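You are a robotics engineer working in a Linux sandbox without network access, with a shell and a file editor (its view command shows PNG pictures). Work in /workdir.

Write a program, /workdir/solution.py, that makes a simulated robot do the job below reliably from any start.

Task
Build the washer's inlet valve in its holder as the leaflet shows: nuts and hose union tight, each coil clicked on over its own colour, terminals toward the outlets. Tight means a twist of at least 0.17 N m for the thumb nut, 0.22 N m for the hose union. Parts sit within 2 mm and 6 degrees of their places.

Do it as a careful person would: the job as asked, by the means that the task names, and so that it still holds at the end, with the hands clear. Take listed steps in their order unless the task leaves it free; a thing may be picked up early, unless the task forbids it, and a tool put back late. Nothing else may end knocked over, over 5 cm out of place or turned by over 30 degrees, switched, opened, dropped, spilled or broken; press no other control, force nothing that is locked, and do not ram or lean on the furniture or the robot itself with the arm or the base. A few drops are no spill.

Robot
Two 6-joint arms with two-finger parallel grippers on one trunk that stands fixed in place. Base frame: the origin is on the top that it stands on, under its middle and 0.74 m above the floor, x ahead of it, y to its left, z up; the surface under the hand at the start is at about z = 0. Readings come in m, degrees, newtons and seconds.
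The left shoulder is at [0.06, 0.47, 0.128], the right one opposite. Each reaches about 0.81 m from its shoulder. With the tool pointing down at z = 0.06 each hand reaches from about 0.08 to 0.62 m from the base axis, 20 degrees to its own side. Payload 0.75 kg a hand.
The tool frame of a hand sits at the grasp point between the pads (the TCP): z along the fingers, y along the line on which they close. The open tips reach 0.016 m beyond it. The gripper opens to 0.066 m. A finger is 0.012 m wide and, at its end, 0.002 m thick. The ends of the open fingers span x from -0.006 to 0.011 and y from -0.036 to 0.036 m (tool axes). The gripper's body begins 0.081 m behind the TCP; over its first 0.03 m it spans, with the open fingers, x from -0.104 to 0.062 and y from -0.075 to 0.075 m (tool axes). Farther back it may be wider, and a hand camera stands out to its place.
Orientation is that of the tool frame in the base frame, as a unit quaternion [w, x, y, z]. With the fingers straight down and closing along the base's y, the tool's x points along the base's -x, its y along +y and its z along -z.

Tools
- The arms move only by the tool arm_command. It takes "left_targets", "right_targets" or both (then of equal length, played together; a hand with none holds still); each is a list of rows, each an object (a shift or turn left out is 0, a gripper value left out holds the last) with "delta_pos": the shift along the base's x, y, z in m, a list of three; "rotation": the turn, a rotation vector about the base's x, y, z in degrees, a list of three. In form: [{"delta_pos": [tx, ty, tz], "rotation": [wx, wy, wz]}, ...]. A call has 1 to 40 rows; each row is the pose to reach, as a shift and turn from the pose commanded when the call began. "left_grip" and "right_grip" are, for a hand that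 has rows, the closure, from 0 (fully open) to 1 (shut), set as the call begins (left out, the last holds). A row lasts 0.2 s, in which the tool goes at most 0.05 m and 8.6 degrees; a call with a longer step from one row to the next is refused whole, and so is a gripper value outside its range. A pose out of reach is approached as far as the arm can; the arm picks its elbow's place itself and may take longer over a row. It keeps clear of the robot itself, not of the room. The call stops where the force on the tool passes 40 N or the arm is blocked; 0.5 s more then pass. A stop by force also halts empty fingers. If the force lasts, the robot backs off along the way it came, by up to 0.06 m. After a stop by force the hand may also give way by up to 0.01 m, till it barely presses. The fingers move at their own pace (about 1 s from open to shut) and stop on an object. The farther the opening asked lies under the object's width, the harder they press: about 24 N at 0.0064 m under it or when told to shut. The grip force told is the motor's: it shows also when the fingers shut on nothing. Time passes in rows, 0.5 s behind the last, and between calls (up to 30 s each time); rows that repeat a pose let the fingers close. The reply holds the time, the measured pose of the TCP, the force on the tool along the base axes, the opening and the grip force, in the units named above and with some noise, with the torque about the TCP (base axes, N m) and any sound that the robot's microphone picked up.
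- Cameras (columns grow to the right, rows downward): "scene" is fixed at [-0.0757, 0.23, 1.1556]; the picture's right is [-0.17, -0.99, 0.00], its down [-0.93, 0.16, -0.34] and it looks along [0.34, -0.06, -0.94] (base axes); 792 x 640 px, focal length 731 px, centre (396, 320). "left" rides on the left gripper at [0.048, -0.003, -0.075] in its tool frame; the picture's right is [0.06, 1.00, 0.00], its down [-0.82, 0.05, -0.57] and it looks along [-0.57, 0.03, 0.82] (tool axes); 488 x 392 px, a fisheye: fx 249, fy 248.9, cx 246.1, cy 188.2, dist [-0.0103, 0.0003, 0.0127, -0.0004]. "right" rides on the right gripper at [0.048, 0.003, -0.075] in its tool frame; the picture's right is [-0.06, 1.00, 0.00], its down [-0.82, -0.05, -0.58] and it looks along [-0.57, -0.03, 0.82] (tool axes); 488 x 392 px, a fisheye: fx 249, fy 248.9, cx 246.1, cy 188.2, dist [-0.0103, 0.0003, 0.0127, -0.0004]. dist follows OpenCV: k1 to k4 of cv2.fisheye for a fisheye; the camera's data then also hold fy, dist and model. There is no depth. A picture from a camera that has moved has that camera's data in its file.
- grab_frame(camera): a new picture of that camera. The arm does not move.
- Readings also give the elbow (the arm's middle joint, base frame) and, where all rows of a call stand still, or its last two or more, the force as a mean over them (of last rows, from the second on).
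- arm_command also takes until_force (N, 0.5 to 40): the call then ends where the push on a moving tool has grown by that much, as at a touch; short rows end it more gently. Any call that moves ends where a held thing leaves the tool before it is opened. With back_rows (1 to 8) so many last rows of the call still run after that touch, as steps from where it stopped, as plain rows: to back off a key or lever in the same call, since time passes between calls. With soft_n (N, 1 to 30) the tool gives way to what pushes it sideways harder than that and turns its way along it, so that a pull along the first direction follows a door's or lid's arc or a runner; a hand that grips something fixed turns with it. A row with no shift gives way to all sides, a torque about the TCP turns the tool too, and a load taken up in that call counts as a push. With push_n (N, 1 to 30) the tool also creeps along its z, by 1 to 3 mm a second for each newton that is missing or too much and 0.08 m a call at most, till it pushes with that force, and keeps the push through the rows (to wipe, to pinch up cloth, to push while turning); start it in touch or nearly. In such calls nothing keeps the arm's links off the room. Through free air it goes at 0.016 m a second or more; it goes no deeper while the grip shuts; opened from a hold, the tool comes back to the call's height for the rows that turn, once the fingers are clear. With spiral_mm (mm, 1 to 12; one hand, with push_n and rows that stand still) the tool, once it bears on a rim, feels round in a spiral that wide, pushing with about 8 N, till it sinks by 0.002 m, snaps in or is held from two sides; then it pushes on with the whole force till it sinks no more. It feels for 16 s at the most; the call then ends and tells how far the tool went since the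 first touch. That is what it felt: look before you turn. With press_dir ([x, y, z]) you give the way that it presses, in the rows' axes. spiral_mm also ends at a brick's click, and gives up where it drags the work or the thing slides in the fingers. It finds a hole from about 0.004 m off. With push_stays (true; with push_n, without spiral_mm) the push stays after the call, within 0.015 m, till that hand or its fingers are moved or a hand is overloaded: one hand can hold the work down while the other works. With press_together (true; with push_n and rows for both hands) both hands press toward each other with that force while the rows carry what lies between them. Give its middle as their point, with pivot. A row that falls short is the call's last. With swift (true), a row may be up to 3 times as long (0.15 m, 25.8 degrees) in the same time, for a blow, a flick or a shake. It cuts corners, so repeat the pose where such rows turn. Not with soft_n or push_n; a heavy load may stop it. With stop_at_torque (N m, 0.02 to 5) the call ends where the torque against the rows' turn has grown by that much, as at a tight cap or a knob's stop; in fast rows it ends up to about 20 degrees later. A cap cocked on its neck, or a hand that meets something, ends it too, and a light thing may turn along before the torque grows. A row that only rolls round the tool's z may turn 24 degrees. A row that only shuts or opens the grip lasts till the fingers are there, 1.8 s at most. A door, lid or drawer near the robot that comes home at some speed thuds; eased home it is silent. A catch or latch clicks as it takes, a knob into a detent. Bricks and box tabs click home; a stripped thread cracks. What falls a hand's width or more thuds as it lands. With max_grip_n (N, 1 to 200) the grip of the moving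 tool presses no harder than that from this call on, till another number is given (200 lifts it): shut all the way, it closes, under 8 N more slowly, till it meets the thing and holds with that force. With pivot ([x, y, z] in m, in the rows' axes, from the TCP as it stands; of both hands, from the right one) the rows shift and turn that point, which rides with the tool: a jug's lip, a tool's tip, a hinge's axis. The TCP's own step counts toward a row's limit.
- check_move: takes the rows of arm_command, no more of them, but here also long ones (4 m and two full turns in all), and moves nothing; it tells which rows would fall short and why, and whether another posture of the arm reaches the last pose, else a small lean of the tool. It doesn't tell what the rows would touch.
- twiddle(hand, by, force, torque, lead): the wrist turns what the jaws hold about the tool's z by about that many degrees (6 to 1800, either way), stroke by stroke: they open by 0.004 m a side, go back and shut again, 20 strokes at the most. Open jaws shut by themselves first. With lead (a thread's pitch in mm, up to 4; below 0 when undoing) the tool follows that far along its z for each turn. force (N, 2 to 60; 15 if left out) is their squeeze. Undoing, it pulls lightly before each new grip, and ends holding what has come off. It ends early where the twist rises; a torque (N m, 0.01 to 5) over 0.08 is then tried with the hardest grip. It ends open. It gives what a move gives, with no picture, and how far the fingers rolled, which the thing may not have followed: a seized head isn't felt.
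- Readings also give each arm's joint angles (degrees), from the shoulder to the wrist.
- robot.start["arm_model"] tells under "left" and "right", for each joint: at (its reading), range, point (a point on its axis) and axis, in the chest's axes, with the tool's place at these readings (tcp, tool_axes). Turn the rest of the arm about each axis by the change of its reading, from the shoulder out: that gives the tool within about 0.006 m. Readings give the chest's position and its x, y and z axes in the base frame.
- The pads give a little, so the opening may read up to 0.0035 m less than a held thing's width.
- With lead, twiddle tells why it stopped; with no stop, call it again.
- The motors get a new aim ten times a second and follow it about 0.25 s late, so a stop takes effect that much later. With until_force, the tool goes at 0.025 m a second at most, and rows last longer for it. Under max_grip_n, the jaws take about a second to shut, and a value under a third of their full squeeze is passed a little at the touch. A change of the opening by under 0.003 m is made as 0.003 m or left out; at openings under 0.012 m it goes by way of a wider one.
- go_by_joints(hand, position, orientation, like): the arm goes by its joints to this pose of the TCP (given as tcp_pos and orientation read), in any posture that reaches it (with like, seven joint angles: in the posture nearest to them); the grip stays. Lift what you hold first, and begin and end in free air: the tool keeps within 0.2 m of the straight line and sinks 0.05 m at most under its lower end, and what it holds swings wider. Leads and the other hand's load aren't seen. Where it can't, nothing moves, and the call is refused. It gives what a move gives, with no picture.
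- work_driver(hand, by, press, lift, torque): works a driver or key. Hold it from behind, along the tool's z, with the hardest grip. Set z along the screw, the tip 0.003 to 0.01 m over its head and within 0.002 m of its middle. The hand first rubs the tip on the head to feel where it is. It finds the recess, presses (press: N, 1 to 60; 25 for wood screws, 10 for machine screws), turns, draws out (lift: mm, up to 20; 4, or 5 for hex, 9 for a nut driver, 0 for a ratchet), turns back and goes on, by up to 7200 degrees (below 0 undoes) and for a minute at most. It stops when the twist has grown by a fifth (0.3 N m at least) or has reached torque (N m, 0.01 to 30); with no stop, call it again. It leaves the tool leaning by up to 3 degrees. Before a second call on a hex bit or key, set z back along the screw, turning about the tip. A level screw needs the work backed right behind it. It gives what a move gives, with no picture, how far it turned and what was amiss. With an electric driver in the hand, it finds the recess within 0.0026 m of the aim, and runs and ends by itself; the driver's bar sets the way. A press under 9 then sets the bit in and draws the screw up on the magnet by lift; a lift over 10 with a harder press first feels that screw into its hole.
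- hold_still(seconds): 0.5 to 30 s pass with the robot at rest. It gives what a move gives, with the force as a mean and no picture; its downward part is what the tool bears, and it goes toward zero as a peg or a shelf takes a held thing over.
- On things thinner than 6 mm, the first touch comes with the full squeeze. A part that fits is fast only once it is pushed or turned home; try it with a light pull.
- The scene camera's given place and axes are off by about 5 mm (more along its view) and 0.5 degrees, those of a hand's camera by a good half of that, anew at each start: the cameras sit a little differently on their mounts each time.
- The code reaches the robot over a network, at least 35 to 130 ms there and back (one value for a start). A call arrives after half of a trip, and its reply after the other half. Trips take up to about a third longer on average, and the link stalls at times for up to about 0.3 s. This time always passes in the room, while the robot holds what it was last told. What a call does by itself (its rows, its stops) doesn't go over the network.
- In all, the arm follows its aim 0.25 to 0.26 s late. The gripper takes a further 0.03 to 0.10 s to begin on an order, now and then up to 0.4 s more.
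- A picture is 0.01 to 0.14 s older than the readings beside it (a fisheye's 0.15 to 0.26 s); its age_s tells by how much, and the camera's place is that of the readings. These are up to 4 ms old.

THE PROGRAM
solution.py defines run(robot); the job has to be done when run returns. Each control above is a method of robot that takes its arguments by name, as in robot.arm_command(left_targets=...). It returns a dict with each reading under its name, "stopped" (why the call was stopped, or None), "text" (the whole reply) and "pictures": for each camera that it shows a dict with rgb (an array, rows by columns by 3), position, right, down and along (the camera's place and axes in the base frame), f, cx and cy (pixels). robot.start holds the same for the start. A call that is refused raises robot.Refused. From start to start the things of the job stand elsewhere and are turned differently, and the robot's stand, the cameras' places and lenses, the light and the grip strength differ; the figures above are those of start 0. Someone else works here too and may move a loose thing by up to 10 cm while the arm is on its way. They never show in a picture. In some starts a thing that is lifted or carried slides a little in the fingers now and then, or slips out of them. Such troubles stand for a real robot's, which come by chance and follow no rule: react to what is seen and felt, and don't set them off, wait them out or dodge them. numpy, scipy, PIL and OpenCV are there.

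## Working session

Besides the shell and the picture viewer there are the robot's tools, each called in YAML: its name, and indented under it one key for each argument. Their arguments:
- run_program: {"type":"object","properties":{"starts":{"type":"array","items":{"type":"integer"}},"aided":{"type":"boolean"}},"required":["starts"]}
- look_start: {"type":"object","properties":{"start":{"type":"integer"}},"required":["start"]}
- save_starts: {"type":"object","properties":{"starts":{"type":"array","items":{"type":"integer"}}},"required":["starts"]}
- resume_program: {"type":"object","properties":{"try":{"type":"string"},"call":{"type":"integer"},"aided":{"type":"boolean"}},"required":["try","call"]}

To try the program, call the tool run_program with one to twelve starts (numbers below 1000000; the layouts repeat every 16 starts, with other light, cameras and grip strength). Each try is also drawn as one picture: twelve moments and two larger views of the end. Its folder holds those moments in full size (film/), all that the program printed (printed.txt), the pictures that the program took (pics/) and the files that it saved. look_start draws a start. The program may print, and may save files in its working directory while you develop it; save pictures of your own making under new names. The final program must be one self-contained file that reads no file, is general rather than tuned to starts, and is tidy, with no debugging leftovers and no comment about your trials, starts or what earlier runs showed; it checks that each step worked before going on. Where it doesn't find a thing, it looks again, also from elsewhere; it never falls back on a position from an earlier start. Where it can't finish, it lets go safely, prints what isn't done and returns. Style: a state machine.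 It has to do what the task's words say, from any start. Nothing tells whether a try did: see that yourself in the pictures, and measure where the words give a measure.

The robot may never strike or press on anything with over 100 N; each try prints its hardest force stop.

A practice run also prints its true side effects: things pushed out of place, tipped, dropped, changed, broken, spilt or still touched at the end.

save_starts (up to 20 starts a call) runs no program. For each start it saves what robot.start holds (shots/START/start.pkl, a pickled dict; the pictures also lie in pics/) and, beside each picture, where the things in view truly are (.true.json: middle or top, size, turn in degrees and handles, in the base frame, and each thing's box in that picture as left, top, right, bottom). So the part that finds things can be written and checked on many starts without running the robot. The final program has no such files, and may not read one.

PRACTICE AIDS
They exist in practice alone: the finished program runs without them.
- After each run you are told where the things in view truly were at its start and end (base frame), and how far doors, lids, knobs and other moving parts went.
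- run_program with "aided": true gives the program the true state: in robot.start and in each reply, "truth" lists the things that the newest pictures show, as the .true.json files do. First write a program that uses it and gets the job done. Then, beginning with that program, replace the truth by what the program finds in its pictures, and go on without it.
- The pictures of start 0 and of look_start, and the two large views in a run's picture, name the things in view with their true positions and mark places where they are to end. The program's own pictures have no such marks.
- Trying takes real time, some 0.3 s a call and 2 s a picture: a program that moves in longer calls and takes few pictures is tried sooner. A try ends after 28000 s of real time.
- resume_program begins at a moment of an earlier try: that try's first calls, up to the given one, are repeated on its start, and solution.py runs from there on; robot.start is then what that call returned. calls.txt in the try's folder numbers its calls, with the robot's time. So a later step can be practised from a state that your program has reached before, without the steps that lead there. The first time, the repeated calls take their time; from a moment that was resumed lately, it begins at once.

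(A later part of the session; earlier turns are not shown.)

```bash
cd /workdir && cat src/h_room.py src/i_steps.py src/j_find.py
```

```text
# ---------------------------------------------------------------- room for the hand

def hand_points(opening):
    """Points all over the gripper, in the tool's frame."""
    points = []
    for back in (0, 2, 4, 7, 10, 14, 19, 25, 32, 40, 50, 62, 78):
        xs = np.linspace(-0.6 - 0.36 * back, 30 if back > 55 else 7.9 + 0.18 * back, 3 + back // 10)
        ys = opening / 2 / MM + np.linspace(0, min(2 + 0.5 * back, 32), 2 + back // 12)
        points += [(x, side * y, 16.5 - back) for x in xs for y in ys for side in (-1, 1)]
    points += [(x, y, z) for x in np.linspace(-104, 62, 10) for y in np.linspace(-75, 75, 9) for z in (-81, -111)]
    points += [(x, y, -66) for x in (35, 50, 65) for y in (-18, 0, 18)]
    return np.array(points) * MM


class Room:
    """The things that were found, and where the table is bare besides."""

    CELL = 4 * MM
    LOW, HIGH = np.array([-0.15, -0.65]), np.array([0.85, 0.75])
    LEAN = 0.3          # whatever else stands on the table (the leaflet) is taken to lean back by this much

    def __init__(self):
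        self.things = []
        self.grid = np.stack(np.meshgrid(*map(np.arange, self.LOW, self.HIGH, [self.CELL] * 2), [0], indexing="ij"), -1)[:, :, 0]
        self.free = np.zeros(self.grid.shape[:2], np.float32)

    def map_table(self, views):
        bare, seen = np.zeros((2,) + self.free.shape)
        for view in views:
            pixels = view.pixels(self.grid)
            weight = sample(view.clear, pixels) * (((self.grid - view.pose.p) ** 2).sum(2) < 0.4 ** 2)
            bare, seen = bare + weight * sample(table_mask(view.image, view.arm), pixels), seen + weight
        known = cv2.morphologyEx((bare > 0.3 * seen + 0.1).astype(np.uint8), cv2.MORPH_OPEN, np.ones((5, 5)))
        for thing in self.things:
            near = thing.distance(self.grid.reshape(-1, 3) + thing.pose.p[2] * EZ) < 16 * MM
            known |= near.reshape(known.shape)
        known = cv2.morphologyEx(known, cv2.MORPH_CLOSE, np.ones((5, 5)))
        self.free = self.CELL * (cv2.distanceTransform(known, cv2.DIST_L2, 5) - cv2.distanceTransform(1 - known, cv2.DIST_L2, 5))

    def from_unknown(self, points):
        cells = (points[None, :, 1::-1] - self.LOW[::-1]) / self.CELL
        return sample(self.free, cells)[0] + self.LEAN * points[:, 2]

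    def from_things(self, points, but=()):
        distance = np.full(len(points), 0.1)
        for thing in self.things:
            near = np.linalg.norm(points - thing.pose.p, axis=1) < thing.kind.radius + thing.kind.height + 0.04
            if thing not in but and near.any():
                distance[near] = np.minimum(distance[near], thing.distance(points[near]))
        return distance

    def of_kind(self, kind):
        return [thing for thing in self.things if thing.kind is kind]


class Grip:
    """How a kind of thing is taken: between which heights and across what width (mm), and in which ways.
    It is put in only with the hand at one of the pitches; a spare pitch will do to move it about on the table.
    The fingers need room only till it is within drop (mm) of its seat."""

    def __init__(self, span, width, pitches=(0,), spare=(), yaws=(0,), spots=((0, 0),), rolls=(0,), squeeze=66,
                 turns=False, drop=0):
        self.span, self.width, self.turns, self.drop = np.array(span) * MM, width * MM, turns, drop * MM
        self.shut = max(width - squeeze, 0) * MM
        self.detour = 2.5 if spare else 6           # the cost beyond which setting it down halfway is weighed
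        self.ways, self.spare_ways = (
            [(abs(pitch) / 25 + (abs(roll) / 8) ** 2 + np.hypot(*np.subtract(spot, spots[0])) / 15,
              self.tool_pose(np.array(spot) * MM, yaw * DEG, pitch * DEG, roll * DEG))
             for pitch in chosen for yaw in yaws for spot in spots for roll in rolls] for chosen in (pitches, spare))

    def tool_pose(self, spot, yaw, pitch, roll):
        """The tool's pose in the thing's frame."""
        axes = hand_axes(yaw, pitch) @ turn(roll * EX)
        middle = self.span.mean()
        depth = (middle - self.span[0] - 4.2 * MM * abs(np.sin(pitch))) / np.cos(pitch)
        across = 0 if self.turns else 3.7 * MM - 0.09 * depth       # what is to be turned is held on the wrist's axis
        return Pose(np.r_[spot, middle] - axes @ (across, 0, 16.5 * MM - depth), axes)


class Pinch:
    """How a fallen thing is taken: at which of its points and across what width (mm), closing along which of its axes.
    Let go askew by up to leeway (degrees), it still drops onto its foot."""

    def __init__(self, point, width, leeway, axis=EY, squeeze=66):
        self.point, self.width, self.leeway, self.axis = np.array(point) * MM, width * MM, leeway * DEG, axis
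        self.shut = max(width - squeeze, 0) * MM


PICK_GAP, PLACE_GAP = 5 * MM, 2.5 * MM      # between a finger and the thing, on the way down and up
TIP_CORNERS = np.array([(x, 0, 16.5) for x in (-0.6, 7.9)]) * MM


def stance_cost(arm, room, tool, opening, but):
    """How awkward it is for the hand to stand there and rise from there; infinite where it cannot."""
    points = tool(hand_points(opening))
    bulk = np.linalg.norm(points - tool.p, axis=1) > 0.07       # far from the tips, the hand's place is less sure
    clearance = points[bulk, 2].min() - 4 * MM if points[:, 2].min() > 0 else 0
    for rise in (0, 12 * MM, 24 * MM):
        if clearance > 0.4 * MM:
            clearance = min(clearance, (room.from_things(points + rise * EZ, but) - 4 * MM * bulk).min())
    joints = arm.posture(tool) if clearance > 0.4 * MM else None
    intrusion = max(0.01 - room.from_unknown(points).min(), 0)
    if joints is None or intrusion > 0.05 or arm.posture(tool.raised(0.04)) is None:
        return np.inf
    elbow, bend, wrist = np.degrees(joints[[2, 4, 5]])
    return (4 * np.exp(-clearance / (3 * MM)) + intrusion / 0.01
            + (max(55 - elbow, 0, elbow - 140, 40 - bend) / 15) ** 2 + (wrist / 150) ** 4)


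class Route:
    """A way for one arm to bring a thing from where it is to a goal, which for a relay is on the table."""

    def __init__(self, cost, arm, grip, hold, start, goal, relay=False):
        self.cost, self.arm, self.grip, self.hold = cost, arm, grip, hold
        self.start, self.goal, self.relay = start, goal, relay


def cheapest(found):
    return sorted((route for route in found if route.cost < np.inf), key=lambda route: route.cost)


def routes(arm, room, thing, goal, grip, start=None, spare=False):
    """The arm's ways of doing that, best first."""
    found, start = [], start or thing.pose
    if max(arm.radius(start.p), arm.radius(goal.p)) < 0.72:
        for cost, hold in sorted(grip.ways + grip.spare_ways * spare, key=lambda way: way[0]):
            if any(route.cost < cost + 0.6 for route in found):
                break
            hold = hold.raised(max(0.5 * MM - min(start.p[2], goal.p[2]) - hold(TIP_CORNERS)[:, 2].min(), 0))
            ends = [sorted(((stance_cost(arm, room, pose.raised(rise) @ hold, grip.width + 2 * gap, [thing]), k, pose)
                            for k, pose in enumerate(thing.kind.alike(end))), key=lambda entry: entry[:2])[:3]
                    for end, gap, rise in ((start, PICK_GAP, 0), (goal, PLACE_GAP, grip.drop))]
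            found += [Route(cost + a + b, arm, grip, hold, first, last) for a, _, first in ends[0] for b, _, last in ends[1]]
    return cheapest(found)


def free_spots(arms, room, thing, count):
    """Places on the bare table that these arms reach well, the best first."""
    spots = room.grid[::3, ::3].reshape(-1, 3)
    space = np.minimum(room.from_unknown(spots), room.from_things(spots + 5 * MM * EZ, [thing])) - thing.kind.radius
    reach = np.max([abs(np.linalg.norm(spots[:, :2] - arm.shoulder[:2], axis=1) - 0.35) for arm in arms], 0)
    merit = np.minimum(space, 0.045 * (3 - len(arms))) - reach + np.minimum(np.linalg.norm(spots, axis=1), 0.17) - (space < 0.015)
    for _ in range(count):
        spot = spots[merit.argmax()]
        merit[np.linalg.norm(spots - spot, axis=1) < 0.04] = -np.inf
        yield spot


def asides(room, thing, route):
    """The ways of leaving a route's load on a free spot instead, best first."""
    arm, grip, hold = route.arm, route.grip, route.hold
    goals = [upright(*spot, yaw * DEG) for spot in free_spots([arm], room, thing, 3) for yaw in range(0, 360, 45)]
    return cheapest(Route(stance_cost(arm, room, goal @ hold, grip.width + 2 * PICK_GAP, [thing]), arm, grip, hold,
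                          route.start, goal, True) for goal in goals)


def relays(giver, taker, room, thing, goal, grip):
    """The giver's ways of setting a thing down on the table where the taker can fetch it to the goal, best first."""
    found = []
    for spot in free_spots((giver, taker), room, thing, 4):
        spot = upright(*spot, goal.yaw)
        first = routes(giver, room, thing, spot, grip, spare=True)
        second = first and routes(taker, room, thing, goal, grip, spot)
        found += [Route(route.cost + second[0].cost, giver, grip, route.hold, route.start, route.goal, True)
                  for route in first if second]
        if any(route.cost < 3 for route in found):
            break
    return cheapest(found)


# ---------------------------------------------------------------- standing a fallen thing up

STEEP, LEVEL = np.radians([-46, -40, -34, -26, 34, 42, 48, 54]), np.radians([-20, 0, 20])     # pitches of the hand


def pinchings(arm, room, thing, start, pitches):
    """The arm's ways of taking a fallen thing, as routes that go nowhere, best first."""
    found, floor = [], Thing(thing.kind, start).bottom
    for pinch, pose, side in product(PINCHES[thing.kind], thing.kind.alike(start)[:12], (-1, 1)):
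        across = side * pose.R @ pinch.axis
        for pitch in pitches if abs(across[2]) < 0.1 else ():
            axes = hand_axes(np.arctan2(-across[0], across[1]), pitch)
            tool = Pose(pose(pinch.point) - axes @ np.array([3.3, 0, 12]) * MM, axes)
            tool = tool.raised(max(floor + 0.9 * MM - tool(TIP_CORNERS)[:, 2].min(), 0))
            cost = stance_cost(arm, room, tool, pinch.width + 2 * PICK_GAP, [thing]) + max(pitch, 0)
            found.append(Route(cost, arm, pinch, pose.inverse @ tool, pose, pose))
    return cheapest(found)


def tippings(arm, room, thing, start, pitches, tilt):
    """The arm's ways of setting a fallen thing down on a free spot at about that tilt, best first."""
    kind, options, found = thing.kind, {}, []
    for taking, pitch in product(pinchings(arm, room, thing, start, pitches), pitches):
        lying = Thing(kind, kind.grounded(kind.centred(hand_axes(0, pitch) @ taking.hold.R.T)))
        askew = abs(lying.pose.tilt - tilt) / (2 * DEG if pitches is LEVEL else 20 * DEG if tilt else taking.grip.leeway)
        if askew < 1:
            cost = taking.cost + 3 * askew ** 2 + (lying.middle[2] - 15 * MM) / (8 * MM) * (kind is COIL)
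            options.setdefault((pitch, round(lying.pose.tilt / DEG), round(lying.top / MM)), (cost, taking, lying.pose))
    spots = list(free_spots([arm], room, thing, 5)) if options else []
    for cost, taking, lying in sorted(options.values(), key=lambda option: option[0]):
        if not any(route.cost < cost + 0.6 for route in found):
            for spot, heading in product(spots, np.arange(8) * 45 * DEG):
                goal = upright(*spot, arm.azimuth(spot) + heading) @ lying
                more = stance_cost(arm, room, goal @ taking.hold, taking.grip.width + 2 * PICK_GAP, [thing])
                found.append(Route(cost + more, arm, taking.grip, taking.hold, taking.start, goal, True))
    return cheapest(found)


def turnings(arms, room, thing):
    """The ways of giving a fallen thing a quarter turn toward standing, or of moving it to where that is easier."""
    def best(start, pitches, tilt):
        return cheapest(route for arm in arms for route in tippings(arm, room, thing, start, pitches, tilt))

    tilt = 90 * DEG if thing.pose.tilt > 150 * DEG else 0
    found = best(thing.pose, STEEP, tilt)
    if not any(route.cost < 6 for route in found):
        for move in best(thing.pose, LEVEL, thing.pose.tilt)[:12]:
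            move.cost += min([route.cost for route in best(move.goal, STEEP, tilt)] + [np.inf]) + 1
            found.append(move)
            if move.cost < 6:
                break
    return cheapest(found)


# ---------------------------------------------------------------- the leaflet's steps

LEANS = (0, -15, -25, 15, 25, 35)
GRIPS = {
    BODY: Grip((4, 16.5), 32, (0, 10, 20), yaws=(90,), spots=((0, 30), (0, 33))),
    DIAPHRAGM: Grip((10, 16), 12, LEANS, squeeze=7.5),
    PLUNGER: Grip((17, 30), 7, LEANS),
    TUBE: Grip((25, 42), 17.3, LEANS),
    PLATE: Grip((-3.5, 7.5), 32, (0, 15, 25, 35), spots=((0, 0), (-12, 0)), rolls=(0, -4, 4, -8, 8), drop=2.5),
    NUT: Grip((3, 14), 22, spare=LEANS[1:], turns=True),
    STRAINER: Grip((18, 28), 12, LEANS),
    SEAL: Grip((0.5, 5.5), 24, spare=LEANS[1:], squeeze=3.2),
    UNION: Grip((4, 19), 35, spare=LEANS[1:], turns=True),
    COIL: Grip((18, 26), 30, spare=LEANS[1:], yaws=(90, -90)),
}
PINCHES = {
    DIAPHRAGM: [Pinch((0, 0, 1.5), 23, 45, squeeze=11)],
    PLUNGER: [Pinch((0, 0, 21), 7, 3)],
    TUBE: [Pinch((0, 0, 6.5), 30, 25)],
    NUT: [Pinch((0, 0, 8.6), 22, 25)],
    STRAINER: [Pinch((0, 0, 14), 24, 35)],
    UNION: [Pinch((0, 0, 10), 35, 35)],
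    COIL: [Pinch((0, 0, 13), 30, 30, EX), Pinch((0, -4, 10.5), 38, 30)],
}
THREADS = {NUT: (1 * MM, 0.17), UNION: (1.8 * MM, 0.22)}      # pitch, and twist when tight
MOUTHS = {PLUNGER: [(0, 0, z) for z in (10, 11, 12)], TUBE: spots_round(10, 4.3)}     # dark till it sits in its seat
STRADDLE = {BODY: (27, 24), DIAPHRAGM: (6, 16), PLUNGER: (0, 30), TUBE: (6, 42), PLATE: (22, 4), STRAINER: (6, 28),
            SEAL: (15, 5), COIL: (21, 26)}      # opening and height (mm) at which the fingertips can press a thing down


class Step:
    """One thing to put in. Its seat is in the body's frame; it meets its guides at these heights above the seat, and
    comes to rest on its thread at rest above it."""

    def __init__(self, name, kind, seat, *guides, rest=0.0):
        self.name, self.kind, self.seat = name, kind, Pose(np.array(seat) * MM)
        self.guides, self.entry, self.rest = np.array(guides) * MM, guides[0] * MM, rest * MM


SIDES = {-80: "left", -40: "left", 0: "middle", 40: "right", 80: "right"}
BODY_IN_HOLDER = Pose((0, -15 * MM, 12 * MM))
STEPS = ([Step("valve body", BODY, (0, 0, 0), 13)]
         + [Step(SIDES[x] + " diaphragm", DIAPHRAGM, (x, 0, 15), 9) for x in BORES]
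         + [Step(SIDES[x] + " plunger", PLUNGER, (x, 0, 21), 10) for x in BORES]
         + [Step(SIDES[x] + " guide tube", TUBE, (x, 0, 19.5), 31.5, 11.5) for x in BORES]
         + [Step("clamp plate", PLATE, (0, 0, 28), 33.5, 19.5)]
         + [Step(SIDES[x] + " thumb nut", NUT, (x, 0, 32), 16, rest=5.7) for x in STUDS]
         + [Step("strainer", STRAINER, (0, INLET, 32), 13), Step("seal", SEAL, (0, INLET, 47.3), 12.5),
            Step("hose union", UNION, (0, INLET, 37.7), 8.5, rest=5.6)]
         + [Step(SIDES[x] + " coil", COIL, (x, 0, 32), 29.5) for x in (0, -40, 40)])


# ---------------------------------------------------------------- telling the things apart

def hue(colour):
    return np.angle(np.log(colour) @ np.exp(2j * np.pi * np.arange(3) / 3))


def coil_colour(coil):
    return "red" if hue(coil.colour) < 27 * DEG else "yellow" if hue(coil.colour) < 58 * DEG else "green"


def ring_colours(body, views):
    """The colours of the three outlets' rings, in the order of the bores."""
    hues = [hue(colour_of(body, views, [(x + across, -22, 15.2) for across in (-1.5, 0, 1.5)], [body])) for x in BORES]
    return [("red", "yellow", "green")[rank] for rank in np.argsort(np.argsort(hues))]


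def coloured_like(kind, colour):
    """Whether a colour, in shares of the table's, is one that this kind of thing can have."""
    red, green = np.log(colour[:2] / colour[2])
    grey = 0.1 < red < 0.75 and abs(green - 0.4 * red) < 0.15
    return {DIAPHRAGM: colour.max() < 0.45, STRAINER: red < -0.1 and colour[2] > 0.5,
            TUBE: grey and colour[0] > 1.2, UNION: grey and 0.6 < colour[0] < 1.9, PLATE: grey,
            NUT: red > 0.75 and green > 0.5 * red, SEAL: red > 0.8 and green < 0.65 * red,
            COIL: max(red, green) > 0.25}.get(kind, True)


def stands_free(thing, views, others):
    """Whether bare table shows round a thing, wherever the others do not hide it: not so round a printed picture."""
    points = circle_points(thing.middle * (1, 1, 0), thing.kind.radius + 30 * MM, EX, EY, 4 * MM)[0]
    bare = np.concatenate([table_mask(colours_at(view, points, others + [thing]), view.arm)
                           for view in best_views(thing.kind, thing.pose, views)])
    return bare.sum() + 4 > 0.45 * len(bare)


def find(kind, candidates, views, count, taken):
    """Up to so many things of a kind that the views bear out, the surest first, apart from those taken."""
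    def apart(thing, others):
        return all(other.distance(thing.pose([(0, 0, 0.75 * kind.height)]))[0] > 2 * MM for other in others)

    found = []
    for score, pose in candidates:
        if apart(Thing(kind, pose), taken):
            thing = seen_in(views, Thing(kind, pose), taken)
            if thing.support > 0.42 and coloured_like(kind, thing.colour) and stands_free(thing, views, taken):
                found.append((score + thing.support, thing))
    for score, thing in sorted(found, key=lambda entry: -entry[0])[:count + 2]: say('   cand', thing, score - thing.support, thing.colour)  # DEV
    kept = []
    for _, thing in sorted(found, key=lambda entry: -entry[0]):
        if apart(thing, kept):
            kept.append(thing)
    return kept[:count]


def seen_in(views, thing, things):
    """A thing, with its colour, as the best of these views show it among the other things."""
    views, blockers = best_views(thing.kind, thing.pose, views), thing.neighbours(things)
    seen = fit(thing.kind, thing.pose, views, blockers=blockers)
    seen.colour = colour_of(seen, views, blockers=blockers)
    return seen
```

```bash
cd /workdir && sed -n 1,300p src/k_job.py
```

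```text
# ---------------------------------------------------------------- the job

# Poses round each shoulder: radius, azimuth, height, heading from the azimuth, pitch.
SURVEY = {
    "left": [(.45, -60, .14, 0, -20), (.5, -60, .14, -120, -20), (.4, -60, .14, -40, -20), (.4, -60, .1, 80, -20),
             (.5, -75, .14, 80, -20), (.45, -70, .08, 40, 0), (.3, -75, .14, -120, -20), (.3, -80, .09, 0, 25),
             (.25, -90, .14, 40, -20), (.2, -105, .14, 40, -20), (.25, -60, .09, -60, 0), (.35, -45, .1, 40, 25),
             (.3, -45, .14, -40, -20), (.25, -30, .14, -80, -20), (.25, -15, .14, -120, -20),
             (.25, -15, .14, -80, -20), (.25, -15, .14, 120, -20), (.25, -30, .14, 120, -20)],
    "right": [(.45, 45, .14, 40, -20), (.5, 45, .1, 40, -20), (.5, 30, .1, 40, -20), (.4, 30, .09, 40, 25),
              (.45, 30, .1, 0, -20), (.45, 45, .1, 0, -20), (.5, 45, .1, -40, -20), (.5, 45, .14, -120, -20),
              (.55, 60, .09, 0, 25), (.5, 75, .14, -80, -20), (.45, 75, .14, -120, -20), (.3, 75, .14, -120, -20),
              (.2, 75, .14, -80, -20), (.25, 75, .14, 0, -20), (.32, 80, .14, 0, -20), (.35, 55, .09, 60, 0),
              (.3, 35, .12, -40, 0)]}
PARK = {"left": (.24, -35, .2, 0, 0), "right": (.24, 20, .2, 0, 0)}
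TABLE = np.array([(-0.03, -0.45), (0.66, 0.54)])
STOCK = ((HOLDER, 1, 0), (BODY, 1, 0), (PLATE, 1, 14), (RACK, 1, 0), (SEAL, 1, 22), (COIL, 3, 0), (UNION, 1, 0),
         (NUT, 2, 0), (TUBE, 3, 0), (DIAPHRAGM, 3, 0), (STRAINER, 1, 0), (PLUNGER, 3, 5))   # count, height (mm)
RACK_HOLES = [Pose((side * x * MM, 0, 5 * MM)) for x in (-15.3, 24.7, 64.7) for side in (-1, 1)]
FINGERTIPS = Pose(16.5 * MM * EZ)               # on the wrist's axis
PADS = Pose(np.array([3.7, 0, 16.5]) * MM)      # between the middles of the tips
IN_HAND = np.array([1.5 * MM, 0.2 * MM, 2 * MM, 0.3 * DEG, 3 * DEG, 0.3 * DEG])     # along the tool's axes
UNMOVED = np.array([0.4 * MM, 0.2 * MM, 0.2 * MM, 0.3 * DEG, 0.3 * DEG, 0.3 * DEG])
IN_POCKET = np.array([1 * MM, 1 * MM, 0.1 * MM, 0.03 * DEG, 0.03 * DEG, 0.5 * DEG])
IN_SEAT = np.array([1 * MM, 1 * MM, 3 * MM, 4 * DEG, 4 * DEG, 3 * DEG])
FEELERS = MM * np.array([0 * EX, 0 * EX, EX, -EX, EY, -EY, 2 * EX, -2 * EX])      # how to aim off, try by try


def round_shoulder(arm, radius, azimuth, z, heading, pitch):
    place = arm.shoulder[:2] + radius * np.array([np.cos(azimuth * DEG), np.sin(azimuth * DEG)])
    return Pose(np.r_[place, z], hand_axes((azimuth + heading) * DEG, pitch * DEG))


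class Job:
    """A state machine: each state is a method that returns the next one, or raises Trouble."""

    PATIENCE = 12       # troubles that one step may meet

    def __init__(self, robot):
        self.robot = robot
        self.arms = [Arm(robot, side) for side in ("left", "right")]
        self.arm = self.arms[0]             # the one that works; the other is parked
        self.room, self.built, self.todo = Room(), [], list(STEPS)
        self.calibration_views, self.surveys = [], 0
        self.troubles = self.misses = 0     # in this step: all troubles, and the times it did not go in
        self.thing = self.held = None       # the thing being put in, and its pose in the tool's frame

    def run(self):
        state = self.begin
        while state:
            checkpoint(self, state)  # DEV
            try:
                state = state()
            except (Trouble, self.robot.Refused) as trouble:
                print("%s: %s" % (self.todo[0].name if self.todo else "end", trouble))
                self.troubles += 1
                state = self.after_trouble(state)

    def after_trouble(self, state):
        if state == self.finish:
            return None
        if state == self.give_up:
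            return self.finish
        if self.troubles > self.PATIENCE:
            return self.give_up
        if state in (self.screw, self.screw_again):
            return self.screw_again
        return state if state in (self.tamp, self.survey) else self.recover

    # ------------------------------------------------------------ moving about

    def use(self, arm):
        if arm is not self.arm:
            self.park()
            arm.read(self.arm.reply)
            self.arm = arm

    def nearer_arm(self, point):
        return min(self.arms, key=lambda arm: arm.radius(point))

    def park(self):
        self.travel(round_shoulder(self.arm, *PARK[self.arm.side]))

    @property
    def skyline(self):
        """The height of the tallest thing."""
        return max([0.05] + [thing.top for thing in self.built])

    @property
    def hang(self):
        """How far the hand or its load reaches under the TCP."""
        return max(20 * MM, self.arm.pose.p[2] - self.load.bottom) if self.held else 20 * MM

    @property
    def load(self):
        return Thing(self.thing.kind, self.arm.pose @ self.held)

    def travel(self, goal, opening=None):
        """Goes to a pose over the top of everything."""
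        arm, height = self.arm, self.skyline + 28 * MM + self.hang
        arm.move(*arm.way_up(arm.pose, height), *arm.way_up(goal, height)[::-1], goal, opening=opening)

    def rise(self, top):
        """Draws the hand and its load slowly up till they are clear of that height."""
        self.arm.move(*self.arm.way_up(self.arm.pose, top + 6 * MM + self.hang), pace=0.008)

    def look_from(self, places):
        """Views from those of these poses round the shoulder that the arm can take."""
        arm, views = self.arm, []
        for radius, azimuth, z, heading, pitch in places:
            pose = round_shoulder(arm, radius, azimuth, max(z, self.skyline + 0.05) if self.built else z, heading, pitch)
            if arm.posture(pose) is not None:
                (arm.move if views else self.travel)(pose, opening=arm.WIDEST)
                views.append(arm.view())
        return views

    def look_round(self, point, spread):
        """Views of a place from four sides."""
        self.use(self.nearer_arm(point))
        arm = self.arm
        radius, azimuth = np.clip(arm.radius(point), 0.2 + spread, 0.5 - spread), arm.azimuth(point)
        return self.look_from([(radius + spread * out, (azimuth + spread * side / radius) / DEG, 0.12, heading, -20)
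                               for out, side, heading in ((0, 1, -100), (-1, 0, -30), (1, 0, 30), (0, -1, 100))])

    # ------------------------------------------------------------ finding the things

    def begin(self):
        self.arm = self.arms[1]
        self.use(self.arms[0])
        return self.survey

    def survey(self):
        """Looks all over the table, from other places each time; the first views also calibrate the arms."""
        change = np.array([-0.01, 4, 0, 12, 0]) * (0, 1, -1)[self.surveys % 3]
        self.surveys += 1
        views = []
        for arm in sorted(self.arms, key=lambda arm: arm is not self.arm):
            self.use(arm)
            views += self.look_from(SURVEY[arm.side] + change)
        if not self.room.things:
            self.calibration_views += views
            if min(calibrate(self.arms, self.calibration_views)) < 150:
                raise Trouble("the hands' views of the table do not agree")
        self.calibration_views = []
        complete = self.take_stock(views, TABLE)
        self.room.map_table(views)
        return self.choose if complete or self.surveys > 1 else self.survey

    def search(self):
        """Looks for a thing round the place where it was last."""
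        if self.thing:
            self.room.things.remove(self.thing)
            place, self.thing = self.thing.middle, None
            if self.take_stock(self.look_round(place, 0.06), place[:2] + [[-0.17], [0.17]], place):
                return self.choose
        self.troubles += 3
        return self.survey

    def take_stock(self, views, window, middle=None):
        """Forgets the loose things that the views no longer show, adds the missing ones; tells whether all are known."""
        room, maps = self.room, EdgeMaps(views, *window)
        for thing in list(room.things):
            if thing not in self.built and thing.kind not in (HOLDER, STAND) and (
                    middle is None or np.linalg.norm(thing.pose.p - middle) < 0.08):
                room.things.remove(thing)
                seen = seen_in(views, thing, room.things)
                if seen.support > 0.38 and coloured_like(seen.kind, seen.colour):
                    room.things.append(seen)
                else: say("forgot", seen)  # DEV
        for kind, count, usual in STOCK:
            missing = count - len(room.of_kind(kind))
            if missing:
                stances = [] if kind is PLUNGER else [Pose(usual * MM * EZ)]
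                if self.surveys > 1 or middle is not None:
                    stances += [stance.raised(z * MM) for stance in kind.stances for z in (0, 12)][usual == 0:]
                candidates = [one for stance in stances for one in maps.candidates(kind, stance, missing + (2 if kind.period else 8))]
                if kind is PLUNGER:
                    candidates += [(0.3, rack.pose @ hole) for rack in room.of_kind(RACK) for hole in RACK_HOLES]
                found = find(kind, candidates, views, missing, room.things)
                room.things += found + [Thing(STAND, plate.pose.raised(-usual * MM)) for plate in found
                                        if kind is PLATE and not room.of_kind(STAND) and plate.bottom > 13 * MM]
                if found: say("found", *found)  # DEV
        return all(len(room.of_kind(kind)) == count for kind, count, _ in STOCK)

    # ------------------------------------------------------------ fetching

    def choose(self):
        """Picks the thing for the next step, the arm and the way to hold it."""
        if not self.todo:
            return self.finish
        self.step = step = self.todo[0]
        loose = [thing for thing in self.room.of_kind(step.kind) if thing not in self.built
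                 and (step.kind is not COIL or coil_colour(thing) == self.rings[BORES.index(round(step.seat.p[0] / MM))])]
        if not loose or not self.room.of_kind(HOLDER):
            raise Trouble("not found")
        relayed = self.thing
        for thing in sorted(loose, key=lambda thing: (thing is not relayed, np.linalg.norm(thing.pose.p - self.seat().p))):
            found = turnings(self.arms, self.room, thing) if thing.fallen else self.bringings(thing, thing is relayed)
            if found:
                break
        else:
            raise Trouble("no hand can bring it from where it is")
        self.thing, self.route = thing, min(found, key=lambda route: route.cost + route.relay)
        self.grip = self.route.grip
        self.turned = self.seat().inverse @ self.route.goal
        say("==", step.name, self.route.arm.side, self.route.cost, "relay" * self.route.relay, "r", self.route.arm.radius(self.route.start.p), self.route.arm.radius(self.route.goal.p), "lean", np.arccos(-(self.route.start @ self.route.hold).R[2, 2]) / DEG, np.arccos(-(self.route.goal @ self.route.hold).R[2, 2]) / DEG, "tilt", self.route.start.tilt / DEG, self.route.goal.tilt / DEG)  # DEV
        return self.locate

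    def bringings(self, thing, relayed):
        """The ways of bringing a standing thing to its seat, with one hand or by way of the table."""
        goal, grip = self.seat(), GRIPS[thing.kind]
        found = [route for arm in self.arms for route in routes(arm, self.room, thing, goal, grip)]
        if any(route.cost < grip.detour or relayed for route in found):
            return found
        return found + relays(self.nearer_arm(thing.pose.p), self.nearer_arm(goal.p), self.room, thing, goal, grip)

    def seat(self):
        if self.step.kind is BODY:
            return self.room.of_kind(HOLDER)[0].pose @ BODY_IN_HOLDER
        return self.built[0].pose @ self.step.seat

    def holding(self):
        arm, grip = self.arm, self.grip
        least = grip.shut - 2 * MM if grip.shut else grip.width - 5 * MM
        return arm.squeeze > 0.8 and least < arm.opening < grip.width + 2 * MM

    @property
    def load_kind(self):
        """The load's shape in the fingers; the soft things, which are not squeezed all the way, give."""
        share = min((self.arm.opening + 1 * MM) / self.grip.width, 1) if self.grip.shut else 1
        return self.thing.kind.squashed(share)

    def locate(self):
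        """Brings the open hand over the thing and finds its exact place."""
        route, thing = self.route, self.thing
        self.use(route.arm)
        arm, kind, blockers = self.arm, thing.kind, thing.neighbours(self.room.things)
        tool, opening = route.start @ route.hold, self.grip.width + 2 * PICK_GAP
        above = tool.raised(thing.top + 8 * MM - tool(TIP_CORNERS)[:, 2].min())
        if kind is PLUNGER:         # only its long sides show well, so it takes two views to place it
            self.travel(above.raised(15 * MM), opening)
            views = [arm.side_view()]
            arm.move(above)
        else:
            self.travel(above, opening)
            views = []
        views.append(arm.view())
        seen = fit_around(kind, route.start, views, blockers)
        say("look", seen, route.start.way_to(seen.pose))  # DEV
        if kind in (NUT, COIL) and self.troubles <= self.PATIENCE:
            flipped = fit_around(kind, kind.flipped(route.start), views, blockers)
            say("flipped", flipped.support)  # DEV
            if flipped.support > max(seen.support + 0.07, 0.4):
                thing.pose, self.troubles = flipped.pose, self.troubles + 1
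                return self.choose
        if seen.support < 0.35:
            raise Trouble("it is no longer where it was")
        thing.pose = seen.pose
        return self.take

    def take(self):
        """Grips the thing, sees how it lies in the fingers and lifts it."""
        arm, thing, kind = self.arm, self.thing, self.thing.kind
        tool, blockers = thing.pose @ self.route.hold, thing.neighbours(self.room.things)
        arm.move(tool, pace=0.012)
        arm.settle(tool, side=0.8 * MM, height=0.8 * MM, yaw=(1 if kind.period else 2 if thing.fallen else 5) * DEG)
        arm.grip(self.grip.shut)
        view = arm.view()
        if not self.holding():
            raise Trouble("the fingers did not get it")
        across = view.tool.R[:, 1]
        centred = thing.pose.moved(across * (across @ (view.tool.p - tool.p)))
        gripped = fit(self.load_kind, centred, [view], reaches=(3, 2, 1.5, 1.5), blockers=blockers)
        plain = kind is not PLUNGER and gripped.support > 0.35 and np.linalg.norm(gripped.middle - Thing(kind, centred).middle) < 2 * MM
        self.held = view.tool.inverse @ (gripped.pose if plain else centred)
        self.held_look = self.load_in(view, [self.held], blockers).pose
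        say("gripped", arm.tries, arm.opening, arm.squeeze, gripped.support, plain, centred.way_to(gripped.pose), self.held.way_to(self.held_look))  # DEV
        arm.move(arm.pose.raised(0.02), pace=0.008)
        return self.carry

    def load_in(self, view, guesses, blockers=(), spread=IN_HAND):
        """The load in the tool's frame, as this view alone shows it."""
        seen = best_fit(self.load_kind, [view.tool @ held for held in guesses], [view], spread, reaches=(2.5, 1.5, 1.5),
                        blockers=blockers, axes=view.tool.R)
        return Thing(seen.kind, view.tool.inverse @ seen.pose, seen.support)

    def look_at_load(self):
        """Makes sure that the load is still there, and follows it where it has slid or swung; gives the view."""
        view = self.arm.view()
        if not self.holding():
            raise Trouble("it slipped out of the fingers")
        pads, down = Pose(PADS.p - 4 * MM * EZ), -view.tool.R[2]
        if self.thing.kind is PLUNGER:          # its ends show plainly only now that it is out of its rack
            shifts = np.outer(np.linspace(-3 * MM, 3 * MM, 9), np.cross(EY, down))
            seen = self.load_in(view, [self.held.moved(shift) for shift in shifts], spread=UNMOVED)
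            say("plunger", seen.support, self.held.way_to(seen.pose))  # DEV
            if seen.support > 0.25:
                self.held = self.held_look = seen.pose
```

```bash
cd /workdir && sed -n 300,600p src/k_job.py; cat src/z_run.py; cat exp/rec.py; cat exp/drop.py
```

```text
                self.held = self.held_look = seen.pose
        still = self.load_in(view, [self.held_look])
        moved = self.load_in(view, [pads.moved(slide * MM * down, swing * DEG * EY) @ pads.inverse @ self.held_look
                                    for slide in (0, 3, 6, 9) for swing in (0, -10, 10, -22, 22)])
        seen = moved if moved.support > max(still.support + 0.18, 0.45) else still
        slid = self.held_look.way_to(seen.pose)
        say("in hand", still.support, moved.support, self.arm.opening, slid, self.held_look.way_to(moved.pose))  # DEV
        if seen is moved or (seen.support > 0.45 and np.abs(slid[[0, 2, 4]] / (2 * MM, 3 * MM, 4 * DEG)).max() > 1):
            self.held, self.held_look = self.held.moved(slid[:3], slid[3:]), seen.pose
            say("SLID")  # DEV
        return view

    def carry(self):
        arm, route = self.arm, self.route
        if route.relay:
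            self.travel((route.goal @ route.hold).raised(10 * MM))
            self.look_at_load()
            return self.set_down
        self.travel((self.seat() @ self.turned).raised(self.step.entry + 10 * MM) @ self.held.inverse)
        view = self.look_at_load()
        if self.built:
            body, load = self.built[0], Thing(self.thing.kind, view.tool @ self.held)
            seen = fit(BODY, body.pose, [view], IN_POCKET, (2, 1.5, 1.5), [load] + self.built[1:])
            say("body", seen.support, body.pose.way_to(seen.pose))  # DEV
            if seen.support > 0.25:
                body.pose = seen.pose
        return self.put_in

    # ------------------------------------------------------------ putting in

    def height_over(self, seat):
        return (self.arm.pose @ self.held).p[2] - seat.p[2]

    def lower(self, seat):
        """Feeds the load down toward a seat till it is there or bears on something; tells how far above it it is."""
        arm = self.arm
        while self.height_over(seat) > -0.5 * MM:
            before = self.height_over(seat)
            arm.move(seat.raised(max(before - 7 * MM, -2 * MM)) @ self.held.inverse, pace=0.004, free=False)
            if before - self.height_over(seat) < 2 * MM:
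                arm.dip(3 * MM)
                if before - self.height_over(seat) < 2 * MM:
                    break
        say("down", seat.way_to(arm.pose @ self.held), arm.force)  # DEV
        return self.height_over(seat)

    def enter(self, aim, level):
        """Lines the load up just over the height at which it meets a guide, and dips it in."""
        arm = self.arm
        arm.move(aim.raised(level + 3 * MM) @ self.held.inverse, pace=0.005, free=level == self.step.entry)
        arm.settle(aim.raised(level), self.held, 0.45 * MM, 1.7 * MM, (0.4 if self.thing.kind.period else 5) * DEG, 3 * MM)
        say("hover", arm.tries, aim.way_to(arm.pose @ self.held))  # DEV
        arm.dip(self.height_over(aim) - level + 3 * MM)
        say("dip", aim.way_to(arm.pose @ self.held), arm.force)  # DEV

    def release(self):
        arm = self.arm
        top = max(self.skyline, self.load.top) if self.held else self.skyline
        arm.relax(max(self.grip.width + 2 * (PICK_GAP if self.route.relay else PLACE_GAP), arm.opening))
        self.held = None
        self.rise(top)

    def set_down(self):
        """Leaves the load on the table: for the other hand, or to drop into a better stance."""
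        thing, goal = self.thing, self.route.goal
        self.lower(thing.kind.grounded(goal @ self.route.hold @ self.held) if thing.fallen else goal)
        self.release()
        if thing.fallen:
            thing.pose, self.troubles = goal, self.troubles + 1
            return self.search if self.troubles <= self.PATIENCE else self.give_up
        seen = fit(thing.kind, goal, [self.arm.view()], reaches=(8, 6, 4, 3, 2, 1.5))
        say("relayed", seen, goal.way_to(seen.pose))  # DEV
        thing.pose = seen.pose
        if seen.support < 0.33:
            raise Trouble("it is not where it was set down")
        return self.choose

    def put_in(self):
        """Enters the load guide by guide; where it bears on a rim, lifts it a little and tries again beside."""
        arm, step = self.arm, self.step
        seat, level = self.seat() @ self.turned, step.entry
        arm.clicked = False
        for _ in range(3 + len(step.guides)):
            aim = seat.moved(hand_axes(heading_and_lean(arm.pose.R)[0]) @ FEELERS[self.misses % len(FEELERS)])
            self.enter(aim, level)
            ahead = step.guides[step.guides < level - 5 * MM]
            goal = ahead[0] + 5 * MM if len(ahead) else step.rest
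            left = self.lower(aim.raised(goal))
            if left > 3 * MM:
                level = step.entry if goal + left > step.entry - 2 * MM else goal + left
                self.misses += 1
            elif len(ahead):
                level = ahead[0]
            else:
                return self.screw if step.kind in THREADS else self.press if step.kind is COIL else self.let_go
        raise Trouble("it does not go in")

    def regrip(self, angle, height, spot=FINGERTIPS):
        """Opens, rolls back to an angle and takes hold again, with that spot of the tool that far above the seat."""
        arm = self.arm
        if arm.opening < self.grip.width + PLACE_GAP:
            arm.relax(self.grip.width + 2 * PLACE_GAP)
        arm.send(arm.rolled(angle, 22 * DEG))
        tips = Pose(self.seat().p + height * EZ, hand_axes(heading_and_lean(arm.pose.R)[0]))
        if np.hypot(*((arm.pose @ spot).p - tips.p)[:2]) > 6 * MM:
            raise Trouble("the hand is pushed off")
        arm.settle(tips, spot, 0.9 * MM, 1.2 * MM, 8 * DEG)
        arm.grip(0)
        say("regrip", arm.tries, ((arm.pose @ spot).p - self.seat().p) * 1000, arm.opening)  # DEV
        if not self.holding():
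            raise Trouble("the fingers did not get it")

    def screw(self):
        """Turns a nut or the union down stroke by stroke, till it meets its seat and comes tight."""
        arm, grip, rise = self.arm, self.grip, self.step.rest
        pitch, tight = THREADS[self.thing.kind]
        self.thing.pose, self.held = self.seat() @ self.turned, None
        arm.relax(grip.width + 2 * PLACE_GAP)
        first, last = arm.roll_range()
        for _ in range(int(2 * np.pi * (rise / pitch + 4) / (last - first))):
            self.regrip(first, grip.span[0] + rise)
            before = arm.joints[5]
            arm.bear_down(1.5 * MM)
            met = arm.twist(last, 12 * DEG, 0.6 * tight)
            rise = max(rise - pitch * abs(arm.joints[5] - before) / (2 * np.pi), 0)
            say("stroke", met, (arm.joints[5] - before) / DEG, ((arm.pose @ FINGERTIPS).p - self.seat().p) * 1000, arm.opening, arm.torque)  # DEV
            if met and self.tighten(first, min(rise, 1 * MM), tight):
                return self.let_go
        raise Trouble("it does not come tight")

    def tighten(self, first, rise, tight):
        """Short strokes, each from a fresh grip, till they meet more than the twist asked for and get no further;
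        tells whether they did."""
        arm, met = self.arm, 0
        for start in first + np.arange(8) * 7 * DEG:
            self.regrip(start, self.grip.span[0] + rise, PADS)
            met += arm.twist(start + 35 * DEG, 5 * DEG, 1.3 * tight)
            say("tighten", met, (arm.chain.screw * arm.joints[5] - start) / DEG, ((arm.pose @ PADS).p - self.seat().p) * 1000, arm.opening, arm.torque)  # DEV
            if met > (1 if arm.chain.screw * arm.joints[5] - start < 10 * DEG else 3):
                return True
        return False

    def screw_again(self):
        """Brings the open hand up, and down again round the thing in its seat."""
        if self.arm.pose.p[2] < self.skyline + 30 * MM:
            self.release()
        self.use(self.route.arm)
        tool = self.thing.pose.raised(self.step.rest) @ self.route.hold
        above = tool.raised(self.thing.kind.height)
        self.travel(above, self.grip.width + 2 * PLACE_GAP)
        self.arm.settle(above, height=2 * MM, yaw=5 * DEG)
        self.arm.move(tool, pace=0.005)
        return self.screw

    def press(self):
        """Pushes a coil till it clicks."""
        arm = self.arm
        if not arm.clicked:
            arm.push(arm.pose, 33)
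        say("press", arm.clicked, self.seat().way_to(arm.pose @ self.held))  # DEV
        if arm.clicked:
            return self.let_go
        self.let_go()
        return self.tamp

    def tamp(self):
        """Presses on a thing from above with the fingertips."""
        self.use(self.route.arm)
        arm, thing = self.arm, self.thing
        opening, height = np.array(STRADDLE[thing.kind]) * MM
        tool = Pose(thing.pose.p + height * EZ, (thing.pose @ self.route.hold).R) @ PADS.inverse
        self.travel(tool.raised(self.step.entry + 4 * MM), opening)
        arm.settle(tool.raised(self.step.entry + 2 * MM), height=2 * MM)
        if thing.kind is COIL:
            arm.move(tool.raised(6 * MM), pace=0.005)
            arm.settle(tool.raised(6 * MM), height=2 * MM)
        arm.clicked = False
        arm.push(tool, 33 if thing.kind is COIL else 8)
        say("tamped", arm.clicked, tool.way_to(arm.pose))  # DEV
        self.rise(self.skyline)
        if thing.kind is COIL and not arm.clicked:
            raise Trouble("it does not click")
        return self.check

    def let_go(self):
        self.thing.pose = self.seat() @ self.turned
        self.release()
        return self.check

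    def inspect(self, views):
        """Whether the views show the thing at its seat, and whether it sits right there."""
        seat, kind, blockers = self.thing.pose, self.thing.kind, self.thing.neighbours(self.room.things)
        if kind in MOUTHS:          # their edges are faint in the body, but what they cover is dark
            others = [thing for thing in self.built[1:] if np.hypot(*(thing.pose.p - seat.p)[:2]) > 10 * MM]
            say("covered", [colour_of(self.thing, [view], MOUTHS[kind], others)[0].round(2).item() for view in views])  # DEV
            return all(colour_of(self.thing, [view], MOUTHS[kind], others)[0] > 0.25 for view in views), True
        home = fit(kind, seat, views, IN_SEAT, (2.5, 2, 1.5, 1.5), blockers)
        high = best_fit(kind, [seat.raised(z * MM) for z in (4, 8, 12)], views, IN_SEAT, blockers=blockers)
        seen = high if high.support > home.support + 0.1 else home
        off = seat.way_to(seen.pose)
        say("placed", home.support, high.support, off, colour_of(seen, views))  # DEV
        return (seen.support > (0.3 if coloured_like(kind, colour_of(seen, views)) else 0.55),
                np.abs(off[:5] / np.r_[2 * MM, 2 * MM, 2.5 * MM, 6 * DEG, 6 * DEG]).max() < 1)

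    def check(self):
        """Looks whether the thing sits in its seat; from more sides where one view leaves a doubt."""
        arm, thing, kind = self.arm, self.thing, self.thing.kind
        arm.move(arm.pose.raised(12 * MM), opening=0.05)
        views = [arm.view()] + ([arm.side_view()] if kind is PLUNGER else [])
        there, right = self.inspect(views)
        if kind is BODY or not (there and right):
            views = self.look_round(thing.pose.p, 0.04) + views * (kind not in MOUTHS)
            there, right = self.inspect(views)
        if not there:
            raise Trouble("it is not in its seat")
        if not right:
            print("%s: it does not sit right" % self.step.name)
            self.troubles += 1
            if self.troubles > self.PATIENCE:
                return self.give_up
            return self.screw_again if kind in THREADS else self.tamp if self.troubles % 3 else self.choose
        if kind is BODY:
            thing.pose = fit(BODY, thing.pose, views, blockers=thing.neighbours(self.room.things)).pose
            self.rings = ring_colours(thing, views)
            say("rings", self.rings)  # DEV
        self.built.append(thing)
        self.todo.pop(0)
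        self.thing, self.troubles, self.misses = None, 0, 0
        return self.choose

    # ------------------------------------------------------------ when things go wrong, and the end

    def recover(self):
        """Comes up from where the hand is; goes on with its load, or looks for the thing again."""
        arm = self.arm
        if self.held and self.holding():
            self.rise((arm.pose @ self.held).p[2] + self.step.entry)
            if self.misses >= len(FEELERS):         # it may not lie in the fingers as thought: take it anew
                self.route, self.misses = (asides(self.room, self.thing, self.route) + [self.route])[0], 0
            return self.carry
        if self.held:
            self.thing.pose = upright(*self.load.middle[:2])
        if self.thing:
            self.release()
        return self.search

    def give_up(self):
        """Leaves a load on a free spot, or where it came from."""
        if self.held and self.holding():
            place = ([route.goal for route in asides(self.room, self.thing, self.route)] + [self.route.start])[0]
            self.rise(self.skyline)
            self.travel(place.raised(20 * MM) @ self.held.inverse)
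            self.lower(place)
        if self.thing:
            self.release()
        return self.finish

    def finish(self):
        print("Not done: " + ", ".join(step.name for step in self.todo) if self.todo else "The valve is built.")
        self.park()
        return None


def run(robot):
    Job(robot).run()


# ---- development recorder
import pickle as _pk, traceback as _tb, time as _time, io as _io, glob as _glob, sys as _sys
RESUME = None   # (run folder, checkpoint number)
STOP = None     # stop when this many steps are built
class Rec:
    def __init__(s, robot):
        s._r = robot; s.start = robot.start; s.Refused = robot.Refused; s.log = []; s.n = 0; s.t = 0
    def __getattr__(s, name):
        f = getattr(s._r, name)
        def g(**k):
            r = f(**k); s.n += 1; s.t = r.get('time_s', s.t)
            s.log.append({'n': s.n, 'call': name, 'args': k, 'reply': r}); return r
        return g
    def note(s, **k): s.log.append({'n': s.n, 'call': 'note', **k})
    def save(s): _pk.dump({'start': s.start, 'log': s.log}, open('log.pkl', 'wb'))
def _fmt(x):
    if isinstance(x, Thing): return '%s %s y%.1f s%.2f' % (x.kind.name, np.round(x.pose.p * 1000, 1), x.pose.yaw / DEG, x.support)
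    if isinstance(x, np.ndarray) and x.shape == (6,): return '[%.1f %.1f %.1f | %.1f %.1f %.1f]' % (*(x[:3] * 1000), *np.degrees(x[3:]))
    if isinstance(x, (float, np.floating)): return '%.4g' % x if abs(x) < .1 else '%.2f' % x
    return str(x)
_print = print
def say(*a):
    with open('say.txt', 'a') as f: _print('%d/%.0f' % (REC.n, REC.t), *map(_fmt, a), file=f)
def tell(*a): say('!!', *a); _print('%d' % REC.n, *[str(x)[:300] for x in a], flush=True)
def extra(arm): return [line[:90] for line in arm.reply["text"].split("\n") if not line.startswith(("left", "right", "chest", "time"))]
class _P(_pk.Pickler):
    def persistent_id(s, o):
        if o is REC: return ('rec',)
        if isinstance(o, type) and globals().get(o.__name__) is o and o.__module__ == Pose.__module__: return ('g', o.__name__)
        if isinstance(o, Kind): return ('g', next(k for k, v in globals().items() if v is o))
        if isinstance(o, Step) and o in STEPS: return ('step', STEPS.index(o))
        if isinstance(o, Grip): return ('grip', next(k for k, v in globals().items() if isinstance(v, Kind) and GRIPS.get(v) is o))
        if isinstance(o, View):
            if not hasattr(o, 'file'):
                o.file = 'view%d_%d.pkl' % (REC.n, id(o)); d = {k: v for k, v in o.__dict__.items() if k not in ('image', 'clear', 'arm')}
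                _P(open(o.file, 'wb')).dump((o.arm.side, d))
            return ('view', o.file)
    def reducer_override(s, o):
        if not isinstance(o, type) and type(o).__module__ == Pose.__module__ and hasattr(o, '__dict__') and not callable(type(o).__dict__.get('__get__')) and type(o).__name__ in globals():
            return object.__new__, (type(o),), o.__dict__
        return NotImplemented
class _U(_pk.Unpickler):
    views = {}
    def persistent_load(s, p):
        if p[0] == 'rec': return REC
        if p[0] == 'g': return globals()[p[1]]
        if p[0] == 'step': return STEPS[p[1]]
        if p[0] == 'grip': return GRIPS[globals()[p[1]]]
        if p[1] not in _U.views:
            side, d = _U(open(_glob.glob('/workdir/runs/*/' + p[1])[0], 'rb')).load(); v = object.__new__(View); v.__dict__.update(d); v.side = side; _U.views[p[1]] = v
        return _U.views[p[1]]
def restore(folder, n):
    job, name = _U(open(_glob.glob('/workdir/runs/%s*/ck%d_*.pkl' % (folder, n))[-1], 'rb')).load()
    for a in job.arms: hasattr(a, 'commanded') or a.note_aim(a.aim)
    for v in _U.views.values(): v.arm = job.arms[v.side == 'right']
    return job, name
class Stop(BaseException): pass
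def checkpoint(job, state):
    if not _glob.glob('ck%d_*.pkl' % REC.n): _P(open('ck%d_%s.pkl' % (REC.n, state.__name__), 'wb')).dump((job, state.__name__))
    if STOP is not None and len(job.built) >= STOP and state.__name__ == 'choose': raise Stop
def run(robot):
    rec = Rec(robot); globals()['REC'] = rec; globals()['print'] = tell
    np.set_printoptions(precision=2, suppress=True, linewidth=200)
    try:
        if RESUME and robot.start['time_s'] > 1:
            job, name = restore(*RESUME); rec.n = RESUME[1]; job.__dict__.pop('survey', 0); job.begin = getattr(job, name); globals().get('patch', id)(job); job.run()
        else: main(rec)
    except Stop: pass
    except Exception: _print(_tb.format_exc()[-1500:])
    rec.save()
# dev: drop things on purpose and let the job stand them up again
def true_of(job,p):
    T=[t for t in job.arm.reply.get('truth',[]) if np.hypot(*(np.array(t['centre'][:2])-p[:2]))<.025 and max(t['size'])<.05]
    return [(t['name'],t['centre'],t['yaw'],t.get('tilt')) for t in T]
_choose=Job.choose; _carry=Job.carry; _search=Job.search
def choose(s):
    if not s.built:
        s.built=[Thing(BODY,s.room.of_kind(HOLDER)[0].pose@BODY_IN_HOLDER)]; s.rings=['red','yellow','green']
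        s.todo=[STEPS[k] for k in TESTS[int(abs(s.built[0].pose.p[0])*1e6)%1 if len(TESTS)==1 else WHICH(s)]]; s.dropped=0; s.drops=0
    while s.todo:
        F=[t for t in s.room.of_kind(s.todo[0].kind) if t.fallen]
        for t in F: say('FALLEN',t,t.pose.tilt/DEG,true_of(s,t.middle))
        if F and s.troubles<=s.PATIENCE: s.thing=F[0]; s.dropped=2; break
        if s.dropped==2 or s.drops>=2 or s.troubles>s.PATIENCE or (s.drops and s.todo[0].kind not in PINCHES and not getattr(s,'again',0)):
            tell('TEST',s.todo[0].name,'fell' if s.dropped==2 else 'never fell','FAILED' if F else 'ok',s.troubles)
            for t in F: t.kind=RACK if 0 else t.kind; s.built.append(t)
            s.todo.pop(0); s.dropped=s.drops=s.troubles=0; s.thing=None
        else: break
    return _choose(s)
choose.__name__='choose'; Job.choose=choose
def carry(s):
    if s.thing.fallen: return _carry(s)
    a=s.arm; spot=next(free_spots([a],s.room,s.thing,1)); s.drops+=1
    lean=heading_and_lean(s.route.hold.R)[1]
    for pitch in (PITCH,70,60):
        tool=Pose(spot+HEIGHT*EZ,hand_axes(a.azimuth(spot),pitch*DEG))
        if a.posture(tool) is not None and a.posture(tool.raised(.04)) is not None: break
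    s.travel(tool); a.grip(s.grip.width+12*MM); a.wait(1.0); say('DROPPED',pitch,a.pose.p*1000)
    return s.recover
carry.__name__='carry'; Job.carry=carry
def give_up(s):
    s.release(); s.troubles=99; return s.choose
Job.give_up=give_up
PITCH,HEIGHT=80,.085
```

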